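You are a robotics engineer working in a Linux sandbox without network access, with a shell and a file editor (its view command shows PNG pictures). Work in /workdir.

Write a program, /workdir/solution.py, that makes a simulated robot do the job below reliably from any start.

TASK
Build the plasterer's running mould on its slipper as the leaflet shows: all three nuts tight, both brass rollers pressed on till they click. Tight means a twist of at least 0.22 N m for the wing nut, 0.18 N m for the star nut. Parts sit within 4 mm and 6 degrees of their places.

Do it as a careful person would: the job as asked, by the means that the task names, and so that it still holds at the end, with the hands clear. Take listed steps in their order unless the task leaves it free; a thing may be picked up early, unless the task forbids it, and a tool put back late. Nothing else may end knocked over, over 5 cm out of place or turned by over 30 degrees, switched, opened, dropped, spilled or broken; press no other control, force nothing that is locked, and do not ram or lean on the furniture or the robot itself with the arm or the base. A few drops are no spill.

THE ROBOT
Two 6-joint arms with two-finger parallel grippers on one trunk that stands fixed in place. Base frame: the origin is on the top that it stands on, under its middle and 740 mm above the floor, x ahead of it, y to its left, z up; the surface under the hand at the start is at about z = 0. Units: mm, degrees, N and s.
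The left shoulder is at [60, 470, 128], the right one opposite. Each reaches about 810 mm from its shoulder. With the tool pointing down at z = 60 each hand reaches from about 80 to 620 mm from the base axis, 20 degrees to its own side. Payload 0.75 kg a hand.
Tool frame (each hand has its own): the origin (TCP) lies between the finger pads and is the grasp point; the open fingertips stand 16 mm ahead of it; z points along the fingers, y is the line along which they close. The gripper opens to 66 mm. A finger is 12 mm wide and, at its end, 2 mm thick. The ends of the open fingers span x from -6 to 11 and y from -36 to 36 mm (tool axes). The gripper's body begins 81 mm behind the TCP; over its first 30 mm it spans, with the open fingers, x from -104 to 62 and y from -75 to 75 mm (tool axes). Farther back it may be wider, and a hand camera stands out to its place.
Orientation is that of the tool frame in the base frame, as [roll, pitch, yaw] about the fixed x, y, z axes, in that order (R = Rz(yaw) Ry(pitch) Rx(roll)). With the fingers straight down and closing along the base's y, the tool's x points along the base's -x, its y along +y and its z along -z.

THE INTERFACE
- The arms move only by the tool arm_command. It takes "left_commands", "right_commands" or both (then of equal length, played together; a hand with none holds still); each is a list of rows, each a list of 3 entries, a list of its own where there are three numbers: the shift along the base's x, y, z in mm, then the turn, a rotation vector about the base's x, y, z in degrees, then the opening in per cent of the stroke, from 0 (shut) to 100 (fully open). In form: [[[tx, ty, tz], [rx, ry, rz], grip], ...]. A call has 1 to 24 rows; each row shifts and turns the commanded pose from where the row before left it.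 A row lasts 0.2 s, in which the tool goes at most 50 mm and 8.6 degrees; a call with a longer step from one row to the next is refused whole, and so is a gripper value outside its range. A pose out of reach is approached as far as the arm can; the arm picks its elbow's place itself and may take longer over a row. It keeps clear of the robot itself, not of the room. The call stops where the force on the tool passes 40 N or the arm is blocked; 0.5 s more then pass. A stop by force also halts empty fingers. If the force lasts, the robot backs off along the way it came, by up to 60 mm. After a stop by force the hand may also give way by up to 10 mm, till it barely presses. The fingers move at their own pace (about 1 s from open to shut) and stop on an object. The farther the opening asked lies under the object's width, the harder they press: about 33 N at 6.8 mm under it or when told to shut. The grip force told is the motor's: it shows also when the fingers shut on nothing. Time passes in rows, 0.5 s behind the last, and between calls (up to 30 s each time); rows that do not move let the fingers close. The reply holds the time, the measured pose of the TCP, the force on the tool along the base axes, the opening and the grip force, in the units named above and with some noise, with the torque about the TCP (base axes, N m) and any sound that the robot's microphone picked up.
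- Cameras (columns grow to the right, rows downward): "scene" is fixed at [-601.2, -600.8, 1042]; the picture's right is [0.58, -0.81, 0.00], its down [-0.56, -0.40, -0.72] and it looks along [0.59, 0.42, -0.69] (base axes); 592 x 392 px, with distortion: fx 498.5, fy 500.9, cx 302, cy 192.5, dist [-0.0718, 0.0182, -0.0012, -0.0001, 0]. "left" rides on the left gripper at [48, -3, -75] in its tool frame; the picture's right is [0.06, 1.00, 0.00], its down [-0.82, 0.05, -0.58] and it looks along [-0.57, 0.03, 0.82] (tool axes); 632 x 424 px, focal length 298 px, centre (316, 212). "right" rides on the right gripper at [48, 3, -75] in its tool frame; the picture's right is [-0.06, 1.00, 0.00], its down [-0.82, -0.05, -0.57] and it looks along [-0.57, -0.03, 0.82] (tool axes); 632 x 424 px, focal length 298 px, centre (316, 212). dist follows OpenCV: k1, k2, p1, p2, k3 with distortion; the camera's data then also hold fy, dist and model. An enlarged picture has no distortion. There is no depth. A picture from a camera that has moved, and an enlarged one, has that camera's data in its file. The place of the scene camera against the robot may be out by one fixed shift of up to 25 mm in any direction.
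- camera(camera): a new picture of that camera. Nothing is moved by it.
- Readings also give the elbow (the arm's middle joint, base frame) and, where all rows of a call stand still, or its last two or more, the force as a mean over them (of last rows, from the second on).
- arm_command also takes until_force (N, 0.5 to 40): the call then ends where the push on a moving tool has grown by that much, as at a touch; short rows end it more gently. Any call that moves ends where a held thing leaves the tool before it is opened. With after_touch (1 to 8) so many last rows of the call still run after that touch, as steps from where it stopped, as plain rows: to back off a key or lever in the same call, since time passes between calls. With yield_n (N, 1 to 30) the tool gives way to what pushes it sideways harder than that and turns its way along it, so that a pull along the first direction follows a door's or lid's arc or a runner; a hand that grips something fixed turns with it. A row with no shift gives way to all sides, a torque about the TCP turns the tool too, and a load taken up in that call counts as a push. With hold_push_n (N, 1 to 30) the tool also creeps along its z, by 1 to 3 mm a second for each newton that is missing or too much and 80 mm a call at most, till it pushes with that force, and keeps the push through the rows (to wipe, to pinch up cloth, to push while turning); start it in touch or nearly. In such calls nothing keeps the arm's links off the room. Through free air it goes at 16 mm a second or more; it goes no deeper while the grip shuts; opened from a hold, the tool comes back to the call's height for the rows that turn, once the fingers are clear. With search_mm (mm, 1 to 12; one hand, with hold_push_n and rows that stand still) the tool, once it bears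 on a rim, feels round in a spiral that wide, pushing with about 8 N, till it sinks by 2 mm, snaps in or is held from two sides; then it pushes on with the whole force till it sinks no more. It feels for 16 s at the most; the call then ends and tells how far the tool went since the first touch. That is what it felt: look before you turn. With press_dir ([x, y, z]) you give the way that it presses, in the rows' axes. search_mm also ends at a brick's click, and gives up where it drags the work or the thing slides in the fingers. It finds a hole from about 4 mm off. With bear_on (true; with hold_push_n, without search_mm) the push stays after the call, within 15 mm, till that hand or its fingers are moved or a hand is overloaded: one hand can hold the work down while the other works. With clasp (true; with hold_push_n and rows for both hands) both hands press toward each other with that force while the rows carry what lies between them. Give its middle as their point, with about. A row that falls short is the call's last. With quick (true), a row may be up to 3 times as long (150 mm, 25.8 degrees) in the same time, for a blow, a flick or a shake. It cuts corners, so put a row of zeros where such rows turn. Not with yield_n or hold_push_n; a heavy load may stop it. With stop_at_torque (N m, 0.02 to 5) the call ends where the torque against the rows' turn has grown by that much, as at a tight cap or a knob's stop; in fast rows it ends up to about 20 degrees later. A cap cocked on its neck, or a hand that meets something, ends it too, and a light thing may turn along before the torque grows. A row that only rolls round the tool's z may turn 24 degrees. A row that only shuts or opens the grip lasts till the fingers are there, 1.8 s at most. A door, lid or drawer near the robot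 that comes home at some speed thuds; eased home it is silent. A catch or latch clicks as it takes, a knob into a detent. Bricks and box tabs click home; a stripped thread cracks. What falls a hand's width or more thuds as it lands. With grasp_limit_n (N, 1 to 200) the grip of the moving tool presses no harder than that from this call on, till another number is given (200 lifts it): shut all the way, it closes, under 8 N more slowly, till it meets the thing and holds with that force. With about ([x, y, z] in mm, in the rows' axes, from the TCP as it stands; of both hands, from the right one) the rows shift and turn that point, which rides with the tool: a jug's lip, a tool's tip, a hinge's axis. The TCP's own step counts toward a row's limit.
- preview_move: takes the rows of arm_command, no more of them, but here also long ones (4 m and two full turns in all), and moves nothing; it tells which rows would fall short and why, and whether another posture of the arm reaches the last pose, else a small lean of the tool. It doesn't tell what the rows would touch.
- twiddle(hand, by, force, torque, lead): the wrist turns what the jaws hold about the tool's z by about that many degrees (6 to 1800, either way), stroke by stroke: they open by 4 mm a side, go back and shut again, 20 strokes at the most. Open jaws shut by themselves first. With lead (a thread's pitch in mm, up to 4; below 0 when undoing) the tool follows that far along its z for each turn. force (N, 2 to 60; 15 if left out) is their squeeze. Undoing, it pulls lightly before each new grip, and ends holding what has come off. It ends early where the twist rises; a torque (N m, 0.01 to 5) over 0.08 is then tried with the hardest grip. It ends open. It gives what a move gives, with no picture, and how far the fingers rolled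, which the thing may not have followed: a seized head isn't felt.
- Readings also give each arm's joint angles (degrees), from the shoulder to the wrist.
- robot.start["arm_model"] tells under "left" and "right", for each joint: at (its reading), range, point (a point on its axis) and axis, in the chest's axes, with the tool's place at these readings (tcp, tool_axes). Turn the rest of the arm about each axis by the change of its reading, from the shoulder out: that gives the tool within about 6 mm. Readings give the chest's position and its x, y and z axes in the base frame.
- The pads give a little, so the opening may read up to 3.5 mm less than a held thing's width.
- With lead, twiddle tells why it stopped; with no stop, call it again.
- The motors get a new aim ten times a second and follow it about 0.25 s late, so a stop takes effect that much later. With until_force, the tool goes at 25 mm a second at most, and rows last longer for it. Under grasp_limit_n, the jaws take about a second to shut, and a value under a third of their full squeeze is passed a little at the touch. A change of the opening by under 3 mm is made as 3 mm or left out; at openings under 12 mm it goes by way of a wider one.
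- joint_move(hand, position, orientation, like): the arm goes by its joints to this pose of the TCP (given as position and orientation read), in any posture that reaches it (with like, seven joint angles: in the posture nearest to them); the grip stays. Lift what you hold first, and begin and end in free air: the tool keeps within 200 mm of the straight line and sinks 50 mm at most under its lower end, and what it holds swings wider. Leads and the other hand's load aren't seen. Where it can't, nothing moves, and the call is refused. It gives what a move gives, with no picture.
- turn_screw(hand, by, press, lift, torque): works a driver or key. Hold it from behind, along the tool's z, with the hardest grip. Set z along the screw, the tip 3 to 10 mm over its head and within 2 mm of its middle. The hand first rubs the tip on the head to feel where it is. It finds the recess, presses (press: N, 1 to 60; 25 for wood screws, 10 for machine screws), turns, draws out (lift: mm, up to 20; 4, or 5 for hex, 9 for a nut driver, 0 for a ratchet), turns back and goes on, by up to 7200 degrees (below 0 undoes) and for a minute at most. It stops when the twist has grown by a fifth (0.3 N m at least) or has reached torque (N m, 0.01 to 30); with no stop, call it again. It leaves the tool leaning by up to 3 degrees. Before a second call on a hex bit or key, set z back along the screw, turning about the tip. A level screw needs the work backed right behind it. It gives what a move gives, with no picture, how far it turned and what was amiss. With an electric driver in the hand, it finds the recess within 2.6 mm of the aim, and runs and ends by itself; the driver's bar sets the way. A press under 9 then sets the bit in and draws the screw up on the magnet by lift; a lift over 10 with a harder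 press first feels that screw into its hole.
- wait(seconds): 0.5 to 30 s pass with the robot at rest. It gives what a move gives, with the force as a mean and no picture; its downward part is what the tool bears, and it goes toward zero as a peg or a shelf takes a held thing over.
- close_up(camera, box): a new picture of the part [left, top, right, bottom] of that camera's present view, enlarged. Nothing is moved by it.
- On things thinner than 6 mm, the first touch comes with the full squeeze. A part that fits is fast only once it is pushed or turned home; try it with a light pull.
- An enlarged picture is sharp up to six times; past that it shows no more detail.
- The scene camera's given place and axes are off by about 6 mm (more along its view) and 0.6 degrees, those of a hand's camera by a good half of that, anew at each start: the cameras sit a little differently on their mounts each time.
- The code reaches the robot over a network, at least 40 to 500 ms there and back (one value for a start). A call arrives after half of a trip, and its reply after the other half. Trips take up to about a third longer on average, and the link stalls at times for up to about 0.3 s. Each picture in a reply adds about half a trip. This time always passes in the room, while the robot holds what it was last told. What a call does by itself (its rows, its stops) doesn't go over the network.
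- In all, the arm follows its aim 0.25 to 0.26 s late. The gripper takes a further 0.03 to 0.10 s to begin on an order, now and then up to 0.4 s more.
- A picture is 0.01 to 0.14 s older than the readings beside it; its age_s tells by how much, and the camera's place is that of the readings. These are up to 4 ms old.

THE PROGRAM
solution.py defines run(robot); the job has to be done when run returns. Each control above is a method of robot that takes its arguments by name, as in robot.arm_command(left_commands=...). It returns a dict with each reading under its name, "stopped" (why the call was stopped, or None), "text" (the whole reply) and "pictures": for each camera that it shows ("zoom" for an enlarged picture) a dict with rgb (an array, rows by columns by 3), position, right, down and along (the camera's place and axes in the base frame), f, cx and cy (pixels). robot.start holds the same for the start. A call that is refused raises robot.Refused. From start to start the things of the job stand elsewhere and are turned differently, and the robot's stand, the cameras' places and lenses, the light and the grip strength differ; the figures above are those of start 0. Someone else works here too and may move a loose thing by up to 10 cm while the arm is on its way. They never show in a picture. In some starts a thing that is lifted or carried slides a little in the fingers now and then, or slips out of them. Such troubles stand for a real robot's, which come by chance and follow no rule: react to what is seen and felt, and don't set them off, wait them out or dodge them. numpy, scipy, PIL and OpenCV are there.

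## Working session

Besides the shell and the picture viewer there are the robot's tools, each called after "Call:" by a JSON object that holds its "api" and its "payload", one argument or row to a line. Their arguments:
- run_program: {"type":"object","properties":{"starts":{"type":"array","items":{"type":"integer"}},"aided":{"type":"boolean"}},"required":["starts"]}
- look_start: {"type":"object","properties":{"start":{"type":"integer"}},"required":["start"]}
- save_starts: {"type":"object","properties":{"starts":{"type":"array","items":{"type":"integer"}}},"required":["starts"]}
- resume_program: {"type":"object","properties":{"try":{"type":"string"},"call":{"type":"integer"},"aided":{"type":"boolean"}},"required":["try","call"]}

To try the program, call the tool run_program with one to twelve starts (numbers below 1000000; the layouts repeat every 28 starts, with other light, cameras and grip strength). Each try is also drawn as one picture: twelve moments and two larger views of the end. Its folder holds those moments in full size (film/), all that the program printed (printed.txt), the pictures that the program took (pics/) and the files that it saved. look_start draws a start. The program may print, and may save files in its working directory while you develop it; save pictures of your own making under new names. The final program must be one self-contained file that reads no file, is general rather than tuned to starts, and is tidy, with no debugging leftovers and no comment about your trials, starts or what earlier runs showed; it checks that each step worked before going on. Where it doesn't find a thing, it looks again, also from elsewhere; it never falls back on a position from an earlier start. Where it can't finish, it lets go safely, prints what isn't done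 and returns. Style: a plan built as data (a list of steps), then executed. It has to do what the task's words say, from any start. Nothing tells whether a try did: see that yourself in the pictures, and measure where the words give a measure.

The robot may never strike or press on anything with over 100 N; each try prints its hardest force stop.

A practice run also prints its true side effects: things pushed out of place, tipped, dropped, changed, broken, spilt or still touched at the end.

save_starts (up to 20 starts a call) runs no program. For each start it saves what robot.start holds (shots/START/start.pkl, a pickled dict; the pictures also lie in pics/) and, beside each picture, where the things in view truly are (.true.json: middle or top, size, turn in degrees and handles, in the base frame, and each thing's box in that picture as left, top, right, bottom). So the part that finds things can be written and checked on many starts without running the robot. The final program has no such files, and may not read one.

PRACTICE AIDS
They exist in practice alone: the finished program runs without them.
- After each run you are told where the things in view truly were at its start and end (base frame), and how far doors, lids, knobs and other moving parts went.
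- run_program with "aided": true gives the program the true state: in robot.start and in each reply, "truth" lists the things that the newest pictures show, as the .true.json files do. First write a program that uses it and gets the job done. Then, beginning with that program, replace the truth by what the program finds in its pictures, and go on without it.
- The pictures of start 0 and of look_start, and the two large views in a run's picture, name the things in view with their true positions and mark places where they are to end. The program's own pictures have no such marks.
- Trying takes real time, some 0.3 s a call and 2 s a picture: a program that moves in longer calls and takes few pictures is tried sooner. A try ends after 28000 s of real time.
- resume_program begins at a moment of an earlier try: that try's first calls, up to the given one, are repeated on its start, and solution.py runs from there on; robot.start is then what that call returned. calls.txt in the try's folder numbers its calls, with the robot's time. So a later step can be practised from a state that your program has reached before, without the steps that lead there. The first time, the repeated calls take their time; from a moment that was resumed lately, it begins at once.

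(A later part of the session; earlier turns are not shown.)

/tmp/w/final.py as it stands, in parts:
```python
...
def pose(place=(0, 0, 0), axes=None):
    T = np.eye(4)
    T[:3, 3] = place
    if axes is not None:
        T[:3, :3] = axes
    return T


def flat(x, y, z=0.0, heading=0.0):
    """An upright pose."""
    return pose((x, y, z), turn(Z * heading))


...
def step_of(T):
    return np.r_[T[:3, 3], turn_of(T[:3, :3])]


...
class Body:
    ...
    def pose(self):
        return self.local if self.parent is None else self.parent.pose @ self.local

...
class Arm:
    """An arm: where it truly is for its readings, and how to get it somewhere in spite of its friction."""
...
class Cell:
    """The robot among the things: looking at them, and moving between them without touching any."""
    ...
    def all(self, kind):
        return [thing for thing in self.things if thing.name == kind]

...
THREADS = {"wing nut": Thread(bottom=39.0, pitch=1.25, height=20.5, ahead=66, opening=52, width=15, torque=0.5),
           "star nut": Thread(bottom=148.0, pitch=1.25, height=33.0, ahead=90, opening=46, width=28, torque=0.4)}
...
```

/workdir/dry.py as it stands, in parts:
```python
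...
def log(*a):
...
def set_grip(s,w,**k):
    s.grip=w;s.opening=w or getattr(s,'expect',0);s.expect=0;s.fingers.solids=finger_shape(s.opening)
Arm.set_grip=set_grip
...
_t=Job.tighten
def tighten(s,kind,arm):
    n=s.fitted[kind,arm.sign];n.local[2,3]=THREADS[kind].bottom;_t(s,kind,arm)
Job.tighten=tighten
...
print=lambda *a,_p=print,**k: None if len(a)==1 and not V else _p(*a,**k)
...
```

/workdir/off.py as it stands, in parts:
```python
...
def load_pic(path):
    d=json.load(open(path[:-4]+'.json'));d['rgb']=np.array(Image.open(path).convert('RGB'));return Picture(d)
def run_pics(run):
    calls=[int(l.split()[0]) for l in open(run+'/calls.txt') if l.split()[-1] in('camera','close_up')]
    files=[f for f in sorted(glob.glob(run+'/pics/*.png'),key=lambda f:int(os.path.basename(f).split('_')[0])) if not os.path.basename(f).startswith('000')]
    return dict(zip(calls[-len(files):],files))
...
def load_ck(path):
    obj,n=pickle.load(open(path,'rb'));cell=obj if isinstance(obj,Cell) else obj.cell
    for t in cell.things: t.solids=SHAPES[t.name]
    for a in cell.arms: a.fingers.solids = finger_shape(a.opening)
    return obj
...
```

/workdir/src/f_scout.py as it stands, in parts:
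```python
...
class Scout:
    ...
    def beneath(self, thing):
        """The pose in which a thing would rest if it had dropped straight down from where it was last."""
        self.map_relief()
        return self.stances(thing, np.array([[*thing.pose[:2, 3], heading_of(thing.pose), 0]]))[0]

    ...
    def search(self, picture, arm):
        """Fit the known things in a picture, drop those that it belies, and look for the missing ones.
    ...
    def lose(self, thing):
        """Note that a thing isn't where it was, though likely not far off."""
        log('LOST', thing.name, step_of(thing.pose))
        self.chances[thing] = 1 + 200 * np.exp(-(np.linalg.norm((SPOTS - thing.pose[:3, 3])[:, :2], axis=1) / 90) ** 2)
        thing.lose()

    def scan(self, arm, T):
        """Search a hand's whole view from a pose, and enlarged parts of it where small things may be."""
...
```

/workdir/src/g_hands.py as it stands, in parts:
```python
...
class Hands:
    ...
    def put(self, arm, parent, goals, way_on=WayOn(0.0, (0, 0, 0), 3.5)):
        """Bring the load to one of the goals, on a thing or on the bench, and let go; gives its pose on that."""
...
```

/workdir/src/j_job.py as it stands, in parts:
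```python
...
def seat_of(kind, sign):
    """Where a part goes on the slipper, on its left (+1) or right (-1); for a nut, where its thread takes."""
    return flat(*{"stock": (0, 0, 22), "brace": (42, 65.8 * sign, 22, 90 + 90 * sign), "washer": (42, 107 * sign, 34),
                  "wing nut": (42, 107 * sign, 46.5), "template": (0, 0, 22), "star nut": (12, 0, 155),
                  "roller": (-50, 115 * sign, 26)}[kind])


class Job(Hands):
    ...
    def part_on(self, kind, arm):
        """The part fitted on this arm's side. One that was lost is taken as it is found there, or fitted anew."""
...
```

```bash
cd /workdir && cat off.py devhooks.py exp6.py mk.sh; ls runs/052_start324 | head -40; nproc
```

```text
# offline helpers: exec(open('off.py').read())
import os,glob,json,pickle,sys
os.environ['OMP_NUM_THREADS']='1'
exec(''.join(open(f).read() for f in sorted(glob.glob('/workdir/src/*.py'))))
from PIL import Image
np.set_printoptions(precision=2, suppress=True, linewidth=200)
rng=np.random.default_rng(0)
def load_pic(path):
    d=json.load(open(path[:-4]+'.json'));d['rgb']=np.array(Image.open(path).convert('RGB'));return Picture(d)
def run_pics(run):
    calls=[int(l.split()[0]) for l in open(run+'/calls.txt') if l.split()[-1] in('camera','close_up')]
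    files=[f for f in sorted(glob.glob(run+'/pics/*.png'),key=lambda f:int(os.path.basename(f).split('_')[0])) if not os.path.basename(f).startswith('000')]
    return dict(zip(calls[-len(files):],files))
def others_of(f):
    op,links=f['arm2']
    return [(SHAPES[n],T) for n,T in f['others']]+[(finger_shape(op),links[0]),(HAND,links[0]),(LINK,links[1]),(LINK,links[2]),TRUNK,(finger_shape(f['opening']),f['tool'])]
def overlay(pic,cam,body,others,im=None):
    im=pic.rgb.copy() if im is None else im
    o=Outline(pic,cam,body,others,5)
    if len(o.points):
        off,w=find_edges(pic,o,3)
        for p,a,b in zip(o.pixels,off,w): cv2.circle(im,tuple(int(v) for v in np.round(p*8)),7,(0,255,255) if b>.25 and abs(a)<1.2 else (255,0,255),-1,cv2.LINE_AA,3)
    return im
_m = sys.modules['devmod'] = type(sys)('devmod')
for _k, _v in list(globals().items()):
    if isinstance(_v, type) and _v.__module__ == __name__: setattr(_m, _k, _v)
def log(*a): print(*a)
def load_ck(path):
    obj,n=pickle.load(open(path,'rb'));cell=obj if isinstance(obj,Cell) else obj.cell
    for t in cell.things: t.solids=SHAPES[t.name]
    for a in cell.arms: a.fingers.solids = finger_shape(a.opening)
    return obj
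Cell.reaches=lambda s,a,T: True
def truth_cell(s):
    class Rb: start=pickle.load(open(f'/workdir/shots/{s}/start.pkl','rb'))
    c=Cell(Rb);d=json.load(open(f'/workdir/shots/{s}/pics/000_scene.true.json'))['things']
    src=open('/workdir/devhooks.py').read();exec(src[src.index('def from_truth'):src.index('def checkpoint')],globals());from_truth(c,d);return c


# ================================================================ development only
import pickle, time, sys, os, traceback
from PIL import Image
np.set_printoptions(precision=2, suppress=True, linewidth=200)
LOGF = open('log.txt', 'w')
STATE = dict(calls=0, pic=0, time=0.0, truth=None, fits=[])
def log(*a):
    print('[%d %.0fs]' % (STATE['calls'], STATE['time']), *a, file=LOGF, flush=True)
class Counted:
    def __init__(s, r): s.r = r; s.start = r.start; s.Refused = r.Refused
    def __getattr__(s, n):
        f = getattr(s.r, n)
        def g(**k):
            STATE['calls'] += 1
            t0 = time.time(); r = f(**k); STATE['in_' + n] = STATE.get('in_' + n, 0) + time.time() - t0; STATE['time'] = r.get('time', STATE['time'])
            if r.get('truth'): STATE['truth'] = r['truth']
            if r.get('pictures'): STATE['pic'] = STATE['calls']; STATE['raw'] = list(r['pictures'].values())[0]
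            extra = {a: b for a, b in k.items() if 'commands' not in a}
            if n not in ('camera', 'close_up', 'preview_move'):
                lines = [l for l in r['text'].split('\n') if l and not l.startswith(('left_', 'right_', 'left joints', 'right joints', 'time', 'chest', 'truth', 'stops so far', 'stopped in'))]
                if r['stopped'] or lines or (extra and n != 'wait'): log(n, extra, 'stopped:', r['stopped'], ' | '.join(lines)[:400])
            if n == 'preview_move' and 'short' in r['text']: log('preview', r['text'][:60])
            return r
        return g
_measure = Cell.measure
def measure(self, picture, arm, thing, *a, **k):
    found, spread = _measure(self, picture, arm, thing, *a, **k)
    if found is not None and not k:
        log('  fit', STATE['pic'], arm.side, thing.name, 'q %.2f n %d' % (found.quality, found.count), 'step', found.step, 'sd', np.sqrt(np.diag(spread)))
        others = self.around(arm, thing) + ([] if thing is arm.fingers else [arm.fingers.shape])
        T = thing.pose @ nudge(found.step)
        o = Outline(picture, arm.camera.pose, (thing.solids, T), others, 5)
        os.makedirs('ov', exist_ok=True)
        if not hasattr(picture, 'ov'): picture.ov = picture.rgb.copy()
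        if len(o.points):
            off, w = find_edges(picture, o, 3)
            for p, a, b in zip(o.pixels, off, w):
                cv2.circle(picture.ov, tuple(int(v) for v in np.round(p * 8)), 7, (0, 255, 255) if b > .25 and abs(a) < 1.2 else (255, 0, 255), -1, cv2.LINE_AA, 3)
        Image.fromarray(picture.ov).save('ov/%04d_%s.jpg' % (STATE['pic'], arm.side), quality=88)
        STATE['fits'].append(dict(pic=STATE['pic'], side=arm.side, kind=thing.name, T=T, cam=arm.camera.pose, q=found.quality, opening=arm.opening, tool=arm.pose,
                                  others=[(t.name, t.pose) for t in self.things if t.known and t is not thing], arm2=(self.other(arm).opening, self.other(arm).links(self.other(arm).q))))
    return found, spread
Cell.measure = measure
_follow = Arm.follow
def follow(self, path, pace=30.0, free=True, **o):
    q0, a0, sag = self.q.copy(), self.aim.copy(), self.doubt.copy()
    r = _follow(self, path, pace, free, **o)
    STATE.setdefault('moves', []).append(dict(call=STATE['calls'], side=self.side, q0=q0, a0=a0, sag=sag, path=np.array(path), aim=self.aim.copy(), q=self.q.copy(), free=free, load=self.load and self.load.name, stopped=r['stopped'], force=r[self.side + '_force']))
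    return r
Arm.follow = follow
def from_truth(cell, truth):
    used = []
    def place(kind, T, sd=(3, 3, .1, .05, .05, 1.5)):
        t = [t for t in cell.all(kind) if t not in used][0]; used.append(t); t.put(None, T, sd)
    place('tray', flat(40, -300), (1, 1, .1, .05, .05, .3)); place('socket', flat(215, 195, 22), (1, 1, .1, .05, .05, .3)); place('hanger', flat(175, 315, 14), (1, 1, .1, .05, .05, .3))
    place('stock', flat(215, 195, 22), (1, 1, .5, .5, .3, .5)); place('template', flat(175, 315, 14), (1, 1, .5, .5, .5, 1))
    for t in truth:
        n = t['name']; x, y, z = t['centre']; h = t['yaw'] + 90
        for kind in ('slipper', 'brace', 'roller', 'leaflet'):
            if kind in n: place(kind, flat(x, y, 0, h), (1, 1, .1, .05, .05, .7))
        if 'star' in n: place('star nut', flat(x, y, 0, h), (1, 1, .1, .05, .05, 3))
        if 'wing' in n: place('wing nut', flat(x, y, 8, h), (1, 1, .1, .05, .05, 2))
        if 'washer' in n:
            peg = np.array([12, -260 if y > -300 else -340]); d = unit(np.r_[peg - (x, y), 0.])
            place('washer', pose((x, y, z - .5), turn(np.cross(d, Z) * t['tilt'])) @ pose((0, 0, -2.5)), (1, 1, .5, .05 + t['tilt'] / 8, .05 + t['tilt'] / 8, .1))
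def checkpoint(obj, name):
    cell = obj if isinstance(obj, Cell) else obj.cell
    r = cell.robot; cell.robot = None
    pickle.dump((obj, STATE['calls']), open('ck_%04d.pkl' % STATE['calls'], 'wb')); cell.robot = r
    log('CHECKPOINT', name)
def restore(robot, path):
    obj, STATE['calls'] = pickle.load(open(path, 'rb'))
    cell = obj if isinstance(obj, Cell) else obj.cell
    cell.robot = robot
    for t in cell.things: t.solids = SHAPES[t.name]
    for t in cell.belief.members:
        if 'known' in t.__dict__: t.placed = t.__dict__.pop('known')
    for a in cell.arms: a.fingers.solids = finger_shape(a.opening)
    return obj
def finish():
    log({k: round(v) for k, v in STATE.items() if k.startswith('in_')}, 'cpu', round(time.process_time()))
    pickle.dump(STATE['fits'], open('fits.pkl', 'wb')); pickle.dump(STATE.get('moves'), open('moves.pkl', 'wb'))
_m = sys.modules['devmod'] = type(sys)('devmod')
for _k, _v in list(globals().items()):
    if isinstance(_v, type) and _v.__module__ == __name__: _v.__module__ = 'devmod'; setattr(_m, _k, _v)
def run(robot):
    robot=Counted(robot);t0=time.time()
    if robot.start['time']>0:
        def far(p):
            c=pickle.load(open(p,'rb'))[0].cell
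            return sum(norm((a.read-reading(robot.start,a.side))[:3,3]) for a in c.arms)
        J=restore(robot,min(open('/workdir/resume.txt').read().split(),key=far))
    else:
        J=Job(Cell(robot));J.n=0
    try:
        stop=J.n+1 if robot.start['time']>0 and os.path.exists('/workdir/one.txt') else len(PLAN)
        while J.n<stop:
            log('STEP',J.n,*PLAN[J.n],'real %.0f'%(time.time()-t0))
            if not J.attempt(*PLAN[J.n]): print('FAILED',PLAN[J.n]);break
            J.n+=1;J.memo={};checkpoint(J,J.n)
    except Exception: log(traceback.format_exc());print(traceback.format_exc()[-400:])
    finish();print('step',J.n,'real %.0f'%(time.time()-t0),'sim %.0f'%STATE['time'])
#!/bin/bash
# mk.sh [extra files]: build solution.py from the parts
cd /workdir; cat src/*.py "$@" > solution.py; python3 -m py_compile solution.py && python3 -m pyflakes solution.py 2>/dev/null | head
calls.txt
ck_0035.pkl
ck_0056.pkl
ck_0110.pkl
ck_0140.pkl
ck_0176.pkl
ck_0210.pkl
ck_0274.pkl
ck_0994.pkl
ck_1057.pkl
ck_1210.pkl
ck_1271.pkl
ck_1445.pkl
ck_1480.pkl
ck_1515.pkl
ck_1617.pkl
ck_1650.pkl
ck_1666.pkl
film
film.png
fits.pkl
log.txt
moves.pkl
ov
pics
printed.txt
solution.py
2
```

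```bash
cd /workdir && python3 - <<'E'
import re,glob,collections
vals=collections.defaultdict(list)
for f in sorted(glob.glob('runs/052*/log.txt')+glob.glob('runs/048*/log.txt')):
    kind=None
    for l in open(f):
        m=re.search(r'STEP \d+ tighten (\w+)',l)
        if m: kind=m.group(1)
        m=re.search(r'stroke (\d+) grip ([\d.]+)',l)
        if m: vals[kind].append((float(m.group(2)),f.split('/')[1],m.group(1)))
for k,v in vals.items():
    v.sort();print(k,len(v),v[:8],v[-3:])
E
cat > /tmp/w/dry_patch.py <<'E'
s=open('/workdir/dry.py').read()
s=s.replace("n=s.fitted[kind,arm.sign];n.local[2,3]=THREADS[kind].bottom;_t(s,kind,arm)","n=s.fitted[kind,arm.sign];n.local[2,3]=THREADS[kind].bottom;arm.fixed=THREADS[kind].width;_t(s,kind,arm);arm.fixed=0")
s=s.replace("s.opening=w or getattr(s,'expect',0);","s.opening=w or getattr(s,'expect',0) or getattr(s,'fixed',0);")
open('/workdir/dry.py','w').write(s)
E
python3 /tmp/w/dry_patch.py; (timeout 200 python3 dry.py 0 > d1.txt 2>&1 &) ; timeout 200 python3 dry.py 3; sleep 3; cat d1.txt
```

```text
wing 591 [(14.7, '048_start230', '0'), (14.7, '048_start230', '0'), (14.7, '048_start230', '1'), (14.7, '048_start230', '1'), (14.7, '048_start230', '10'), (14.7, '048_start230', '10'), (14.7, '048_start230', '11'), (14.7, '048_start230', '11')] [(15.0, '048_start231', '8'), (15.0, '048_start231', '9'), (15.0, '048_start231', '9')]
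star 197 [(0.0, '052_start326', '1'), (0.0, '052_start326', '10'), (0.0, '052_start326', '2'), (0.0, '052_start326', '3'), (0.0, '052_start326', '4'), (0.0, '052_start326', '5'), (0.0, '052_start326', '6'), (0.0, '052_start326', '7')] [(28.6, '052_start326', '0'), (34.6, '052_start326', '23'), (35.4, '052_start326', '24')]
3 70s np 239 [r brac>198,72,22 2.9] stoc 2.5 brac 2.5 brac 2.6 wash 3.7 [DRAG 26,-341>31,-308>34,-307 12 0.0] [r wash>250,-3,146 4.3] wash 2.8 wing 3.1 w192 [r wing>250,-3,146 4.3] wing 2.6 w192 temp 2.7 star 3.3 w336 roll 2.7 press 1.3 [l roll>250,-3,146 4.3] roll 2.7 press 1.3
0 57s np 418 [r brac>198,71,22 3.1] stoc 2.5 brac 2.5 brac 2.6 wash 5.1 [r wash>250,-4,146 8.4] wash 2.8 wing 3.1 w192 [r wing>250,-4,146 3.2] wing 2.6 w192 temp 2.7 star 6.2 w336 roll 3.0 press 1.3 [l roll>250,-4,146 4.0] roll 2.6 press 1.3
```

```bash
cd /workdir && grep -n "LOST\|TROUBLE\|CHECKPOINT" runs/052_start324/log.txt | head -40; grep -n "LOST\|TROUBLE\|CHECKPOINT" runs/052_start326/log.txt | head -40; cat t78.py | head -40
```

```text
319:[35 140s] CHECKPOINT 1
329:[56 174s] CHECKPOINT 2
362:[110 252s] CHECKPOINT 3
388:[140 300s] CHECKPOINT 4
419:[176 354s] CHECKPOINT 5
448:[210 406s] CHECKPOINT 6
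490:[274 470s] CHECKPOINT 7
539:[356 567s] TROUBLE the washer slipped out of the fingers
540:[356 567s] LOST washer [254.18 -16.88 160.64  -0.11   0.19 -24.46]
1045:[408 697s] LOST washer [-18.3  130.72  15.96   0.    -0.   171.13]
2674:[535 1039s] TROUBLE the washer can't be found
2896:[562 1124s] LOST roller [ -24.26  130.44    0.16    0.      0.   -175.16]
3644:[616 1272s] TROUBLE the washer can't be found
4668:[701 1513s] TROUBLE the washer can't be found
5453:[784 1718s] TROUBLE the washer can't be found
6374:[863 1939s] TROUBLE the washer can't be found
7167:[935 2168s] TROUBLE the fingers missed the washer
7168:[935 2168s] LOST washer [ 257.18  -13.21  145.57   -0.25    0.38 -154.65]
7389:[994 2277s] CHECKPOINT 8
7427:[1057 2344s] CHECKPOINT 9
7503:[1210 2605s] CHECKPOINT 10
7571:[1271 2710s] CHECKPOINT 11
7658:[1445 3007s] CHECKPOINT 12
7687:[1480 3061s] CHECKPOINT 13
7720:[1515 3115s] CHECKPOINT 14
7774:[1617 3302s] CHECKPOINT 15
7804:[1650 3354s] CHECKPOINT 16
7816:[1666 3374s] CHECKPOINT 17
7818:[1666 3374s] TROUBLE the right hand can't get at the roller
7819:[1668 3390s] TROUBLE the right hand can't get at the roller
7820:[1670 3404s] TROUBLE the right hand can't get at the roller
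7821:[1672 3418s] TROUBLE the right hand can't get at the roller
7822:[1674 3431s] TROUBLE the right hand can't get at the roller
7823:[1674 3431s] TROUBLE the right hand can't get at the roller
7824:[1674 3431s] TROUBLE the right hand can't get at the roller
7825:[1674 3431s] TROUBLE the right hand can't get at the roller
7826:[1674 3431s] TROUBLE the right hand can't get at the roller
7827:[1674 3431s] TROUBLE the right hand can't get at the roller
216:[29 97s] CHECKPOINT 1
226:[53 126s] CHECKPOINT 2
245:[79 162s] CHECKPOINT 3
272:[110 200s] CHECKPOINT 4
301:[140 237s] CHECKPOINT 5
330:[176 280s] CHECKPOINT 6
368:[253 322s] CHECKPOINT 7
459:[358 405s] CHECKPOINT 8
489:[391 438s] CHECKPOINT 9
566:[542 642s] CHECKPOINT 10
639:[664 731s] CHECKPOINT 11
718:[796 939s] CHECKPOINT 12
759:[841 992s] CHECKPOINT 13
789:[873 1030s] CHECKPOINT 14
1283:[1808 2119s] CHECKPOINT 15
1312:[1840 2158s] CHECKPOINT 16
1323:[1852 2169s] CHECKPOINT 17
1341:[1869 2182s] TROUBLE the right hand can't get at the roller
1358:[1887 2191s] TROUBLE the right hand can't get at the roller
1375:[1905 2211s] TROUBLE the right hand can't get at the roller
1392:[1923 2231s] TROUBLE the right hand can't get at the roller
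1409:[1941 2251s] TROUBLE the right hand can't get at the roller
1426:[1957 2251s] TROUBLE the right hand can't get at the roller
1443:[1973 2251s] TROUBLE the right hand can't get at the roller
1460:[1989 2251s] TROUBLE the right hand can't get at the roller
1477:[2005 2251s] TROUBLE the right hand can't get at the roller
1494:[2021 2251s] TROUBLE the right hand can't get at the roller
import sys,builtins,pickle,numpy as np,time
src=open('solution.py').read();exec(src)
J=restore(None,'/workdir/runs/048_start214/ck_1089.pkl');c=J.cell;arm=c.left
th=min(c.all('roller'),key=lambda t:t.pose[0,3]);print(step_of(th.pose))
J.memo={};T0=th.pose;mid=T0[:3,3]
def parts(T,op):
    U=forward(arm.shoulder,arm.joints(T))[0];m,r=arm.zones[1];o=[]
    for P in (finger_skin(op),HAND_SKIN):
        x,y,z=(at(U,P)-m).T;o.append(round(float(np.sqrt((x**2+y**2+(1.33*z.clip(0))**2).min())-r),1))
    return o
H=[h for h in range(0,360,4)]
for shy in (0,5,8):
  for roll in (0,10,20,30,40):
    out=[]
    for g in grips((0,0,12),23,H,np.outer((1,-1),np.arange(40,68,3)).ravel(),rolls=(roll,-roll),shy=shy):
        T=T0@g.pose
        q=arm.joints(T)
        if joint_room(q)>.4 and J.strain(arm,T)<np.inf:
            op=min(span(arm,'roller',T0,g)+4,OPEN)
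            if overhang(T,op,0)<.6: out.append((round(arm.spare(q,op),1),parts(T,op),round(op,1),round(heading_of(T)),180-round(tilt_of(T)),round(J.crowding(arm,T,op,th,0.0),1)))
    print('pinch',shy,roll,sorted(out)[::-1][:2],flush=True)
for h in range(90,181,30):
    ray=turn(Z*h)@X;best=[]
    for g in grips((0,0,0),0,range(0,360,6),np.outer((1,-1),np.arange(40,72,4)).ravel(),rolls=(-60,-45,-30,-15,0,15,30,45,60)):
        g=g._replace(pose=g.pose@pose(PADS-FINGERTIPS))
        P=[pose(p)@g.pose for p in [mid-ray*18+Z*10,mid+ray*(14-13)+Z*10]]
        if all(joint_room(arm.joints(T))>.4 and overhang(T,0,0)<.6 for T in P):
            best.append((round(min(arm.spare(arm.joints(T),0) for T in P),1),parts(P[0],0),round(gaps(at(P[0],finger_skin(0)),[th.shape],6).min(),1),round(heading_of(P[0])),180-round(tilt_of(P[0])),round(np.degrees(np.arcsin(P[0][2,1])))))
    print('push',h,sorted([b for b in best if b[2]>1])[::-1][:3],flush=True)
```

```bash
cd /workdir && grep -h "stroke" runs/052_start3{17,18,19,20,21,22,23,24,25,27,28}/log.txt runs/048*/log.txt | awk '{print int($6)}' | sort -n | uniq -c
cat > t79.py <<'E'
exec(open('off.py').read())
import time
run='runs/052_start324'
J=load_ck(run+'/ck_0274.pkl');c=J.cell;S=J.scout
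print([(t.name,t.known,t.upset) for t in c.things if not t.known])
w=[t for t in c.all('washer') if t not in J.fitted.values()][0]
w.put(None,pose((254.18,-16.88,160.64)),(1,1,1,1,1,1));S.lose(w);print('upset',w.upset,step_of(w.pose))
print('beneath',step_of(S.beneath(w)))
P=run_pics(run);keys=[k for k in P if 356<k<420];print(keys)
# scan with stubs: replay the pictures of the run
for k in keys[:3]:
    pic=load_pic(P[k]);side='left' if 'left' in P[k] else 'right' if 'right' in P[k] else None
    print(k,P[k])
arm=c.right;pic=load_pic(P[keys[0]])
Cell.park=lambda s,a:None;Cell.travel=lambda s,a,T:None;Arm.pause=lambda s,*a:None;Arm.set_grip=lambda s,*a:None
Arm.snap=lambda s,*a:pic
def log(*a): pass
t0=time.time();S.scan(arm,arm.pose);print('scan ok',time.time()-t0,w.known)
# part_on
J=load_ck('runs/052_start326/ck_0873.pkl');c=J.cell
n=J.part_on('star nut',c.left);print('plain',step_of(n.local))
T=n.pose.copy();J.scout.lose(n);print(n.parent,n.known)
n.put(None,T,(1,1,1,1,1,1));n2=J.part_on('star nut',c.left);print('adopted',n2 is n,n.parent is J.slipper,step_of(n.local))
J.scout.lose(n);n.put(None,flat(300,200),(1,1,1,1,1,1))
def fit(kind,arm): print('refit',kind);n.put(J.slipper,J.slipper.pose@seat_of(kind,1),(1,1,1,1,1,1));J.fitted[kind,arm.sign]=n
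J.fit=fit;print(J.part_on('star nut',c.left) is n)
E
timeout 200 python3 t79.py
```

```text
    538 14
     26 15
    172 28
[]
LOST washer [254.18 -16.88 160.64   0.     0.     0.  ]
upset False [254.18 -16.88 160.64   0.     0.     0.  ]
beneath [254.18 -16.88  22.     0.     0.     0.  ]
[363, 364, 365, 366, 371, 372, 373, 374, 377, 378, 379, 380, 384, 385, 386, 387, 390, 391, 392, 396, 397, 398, 399, 402, 403, 404, 407, 408, 411, 412, 415, 416, 417, 418]
363 runs/052_start324/pics/403_right.png
364 runs/052_start324/pics/404_zoom.png
365 runs/052_start324/pics/405_zoom.png
scan ok 4.04811692237854 False
plain [ 12.    -0.   155.    -0.    -0.   -30.66]
None False
adopted True True [ 12.    -0.   155.    -0.    -0.   -30.66]
refit star nut
True
```

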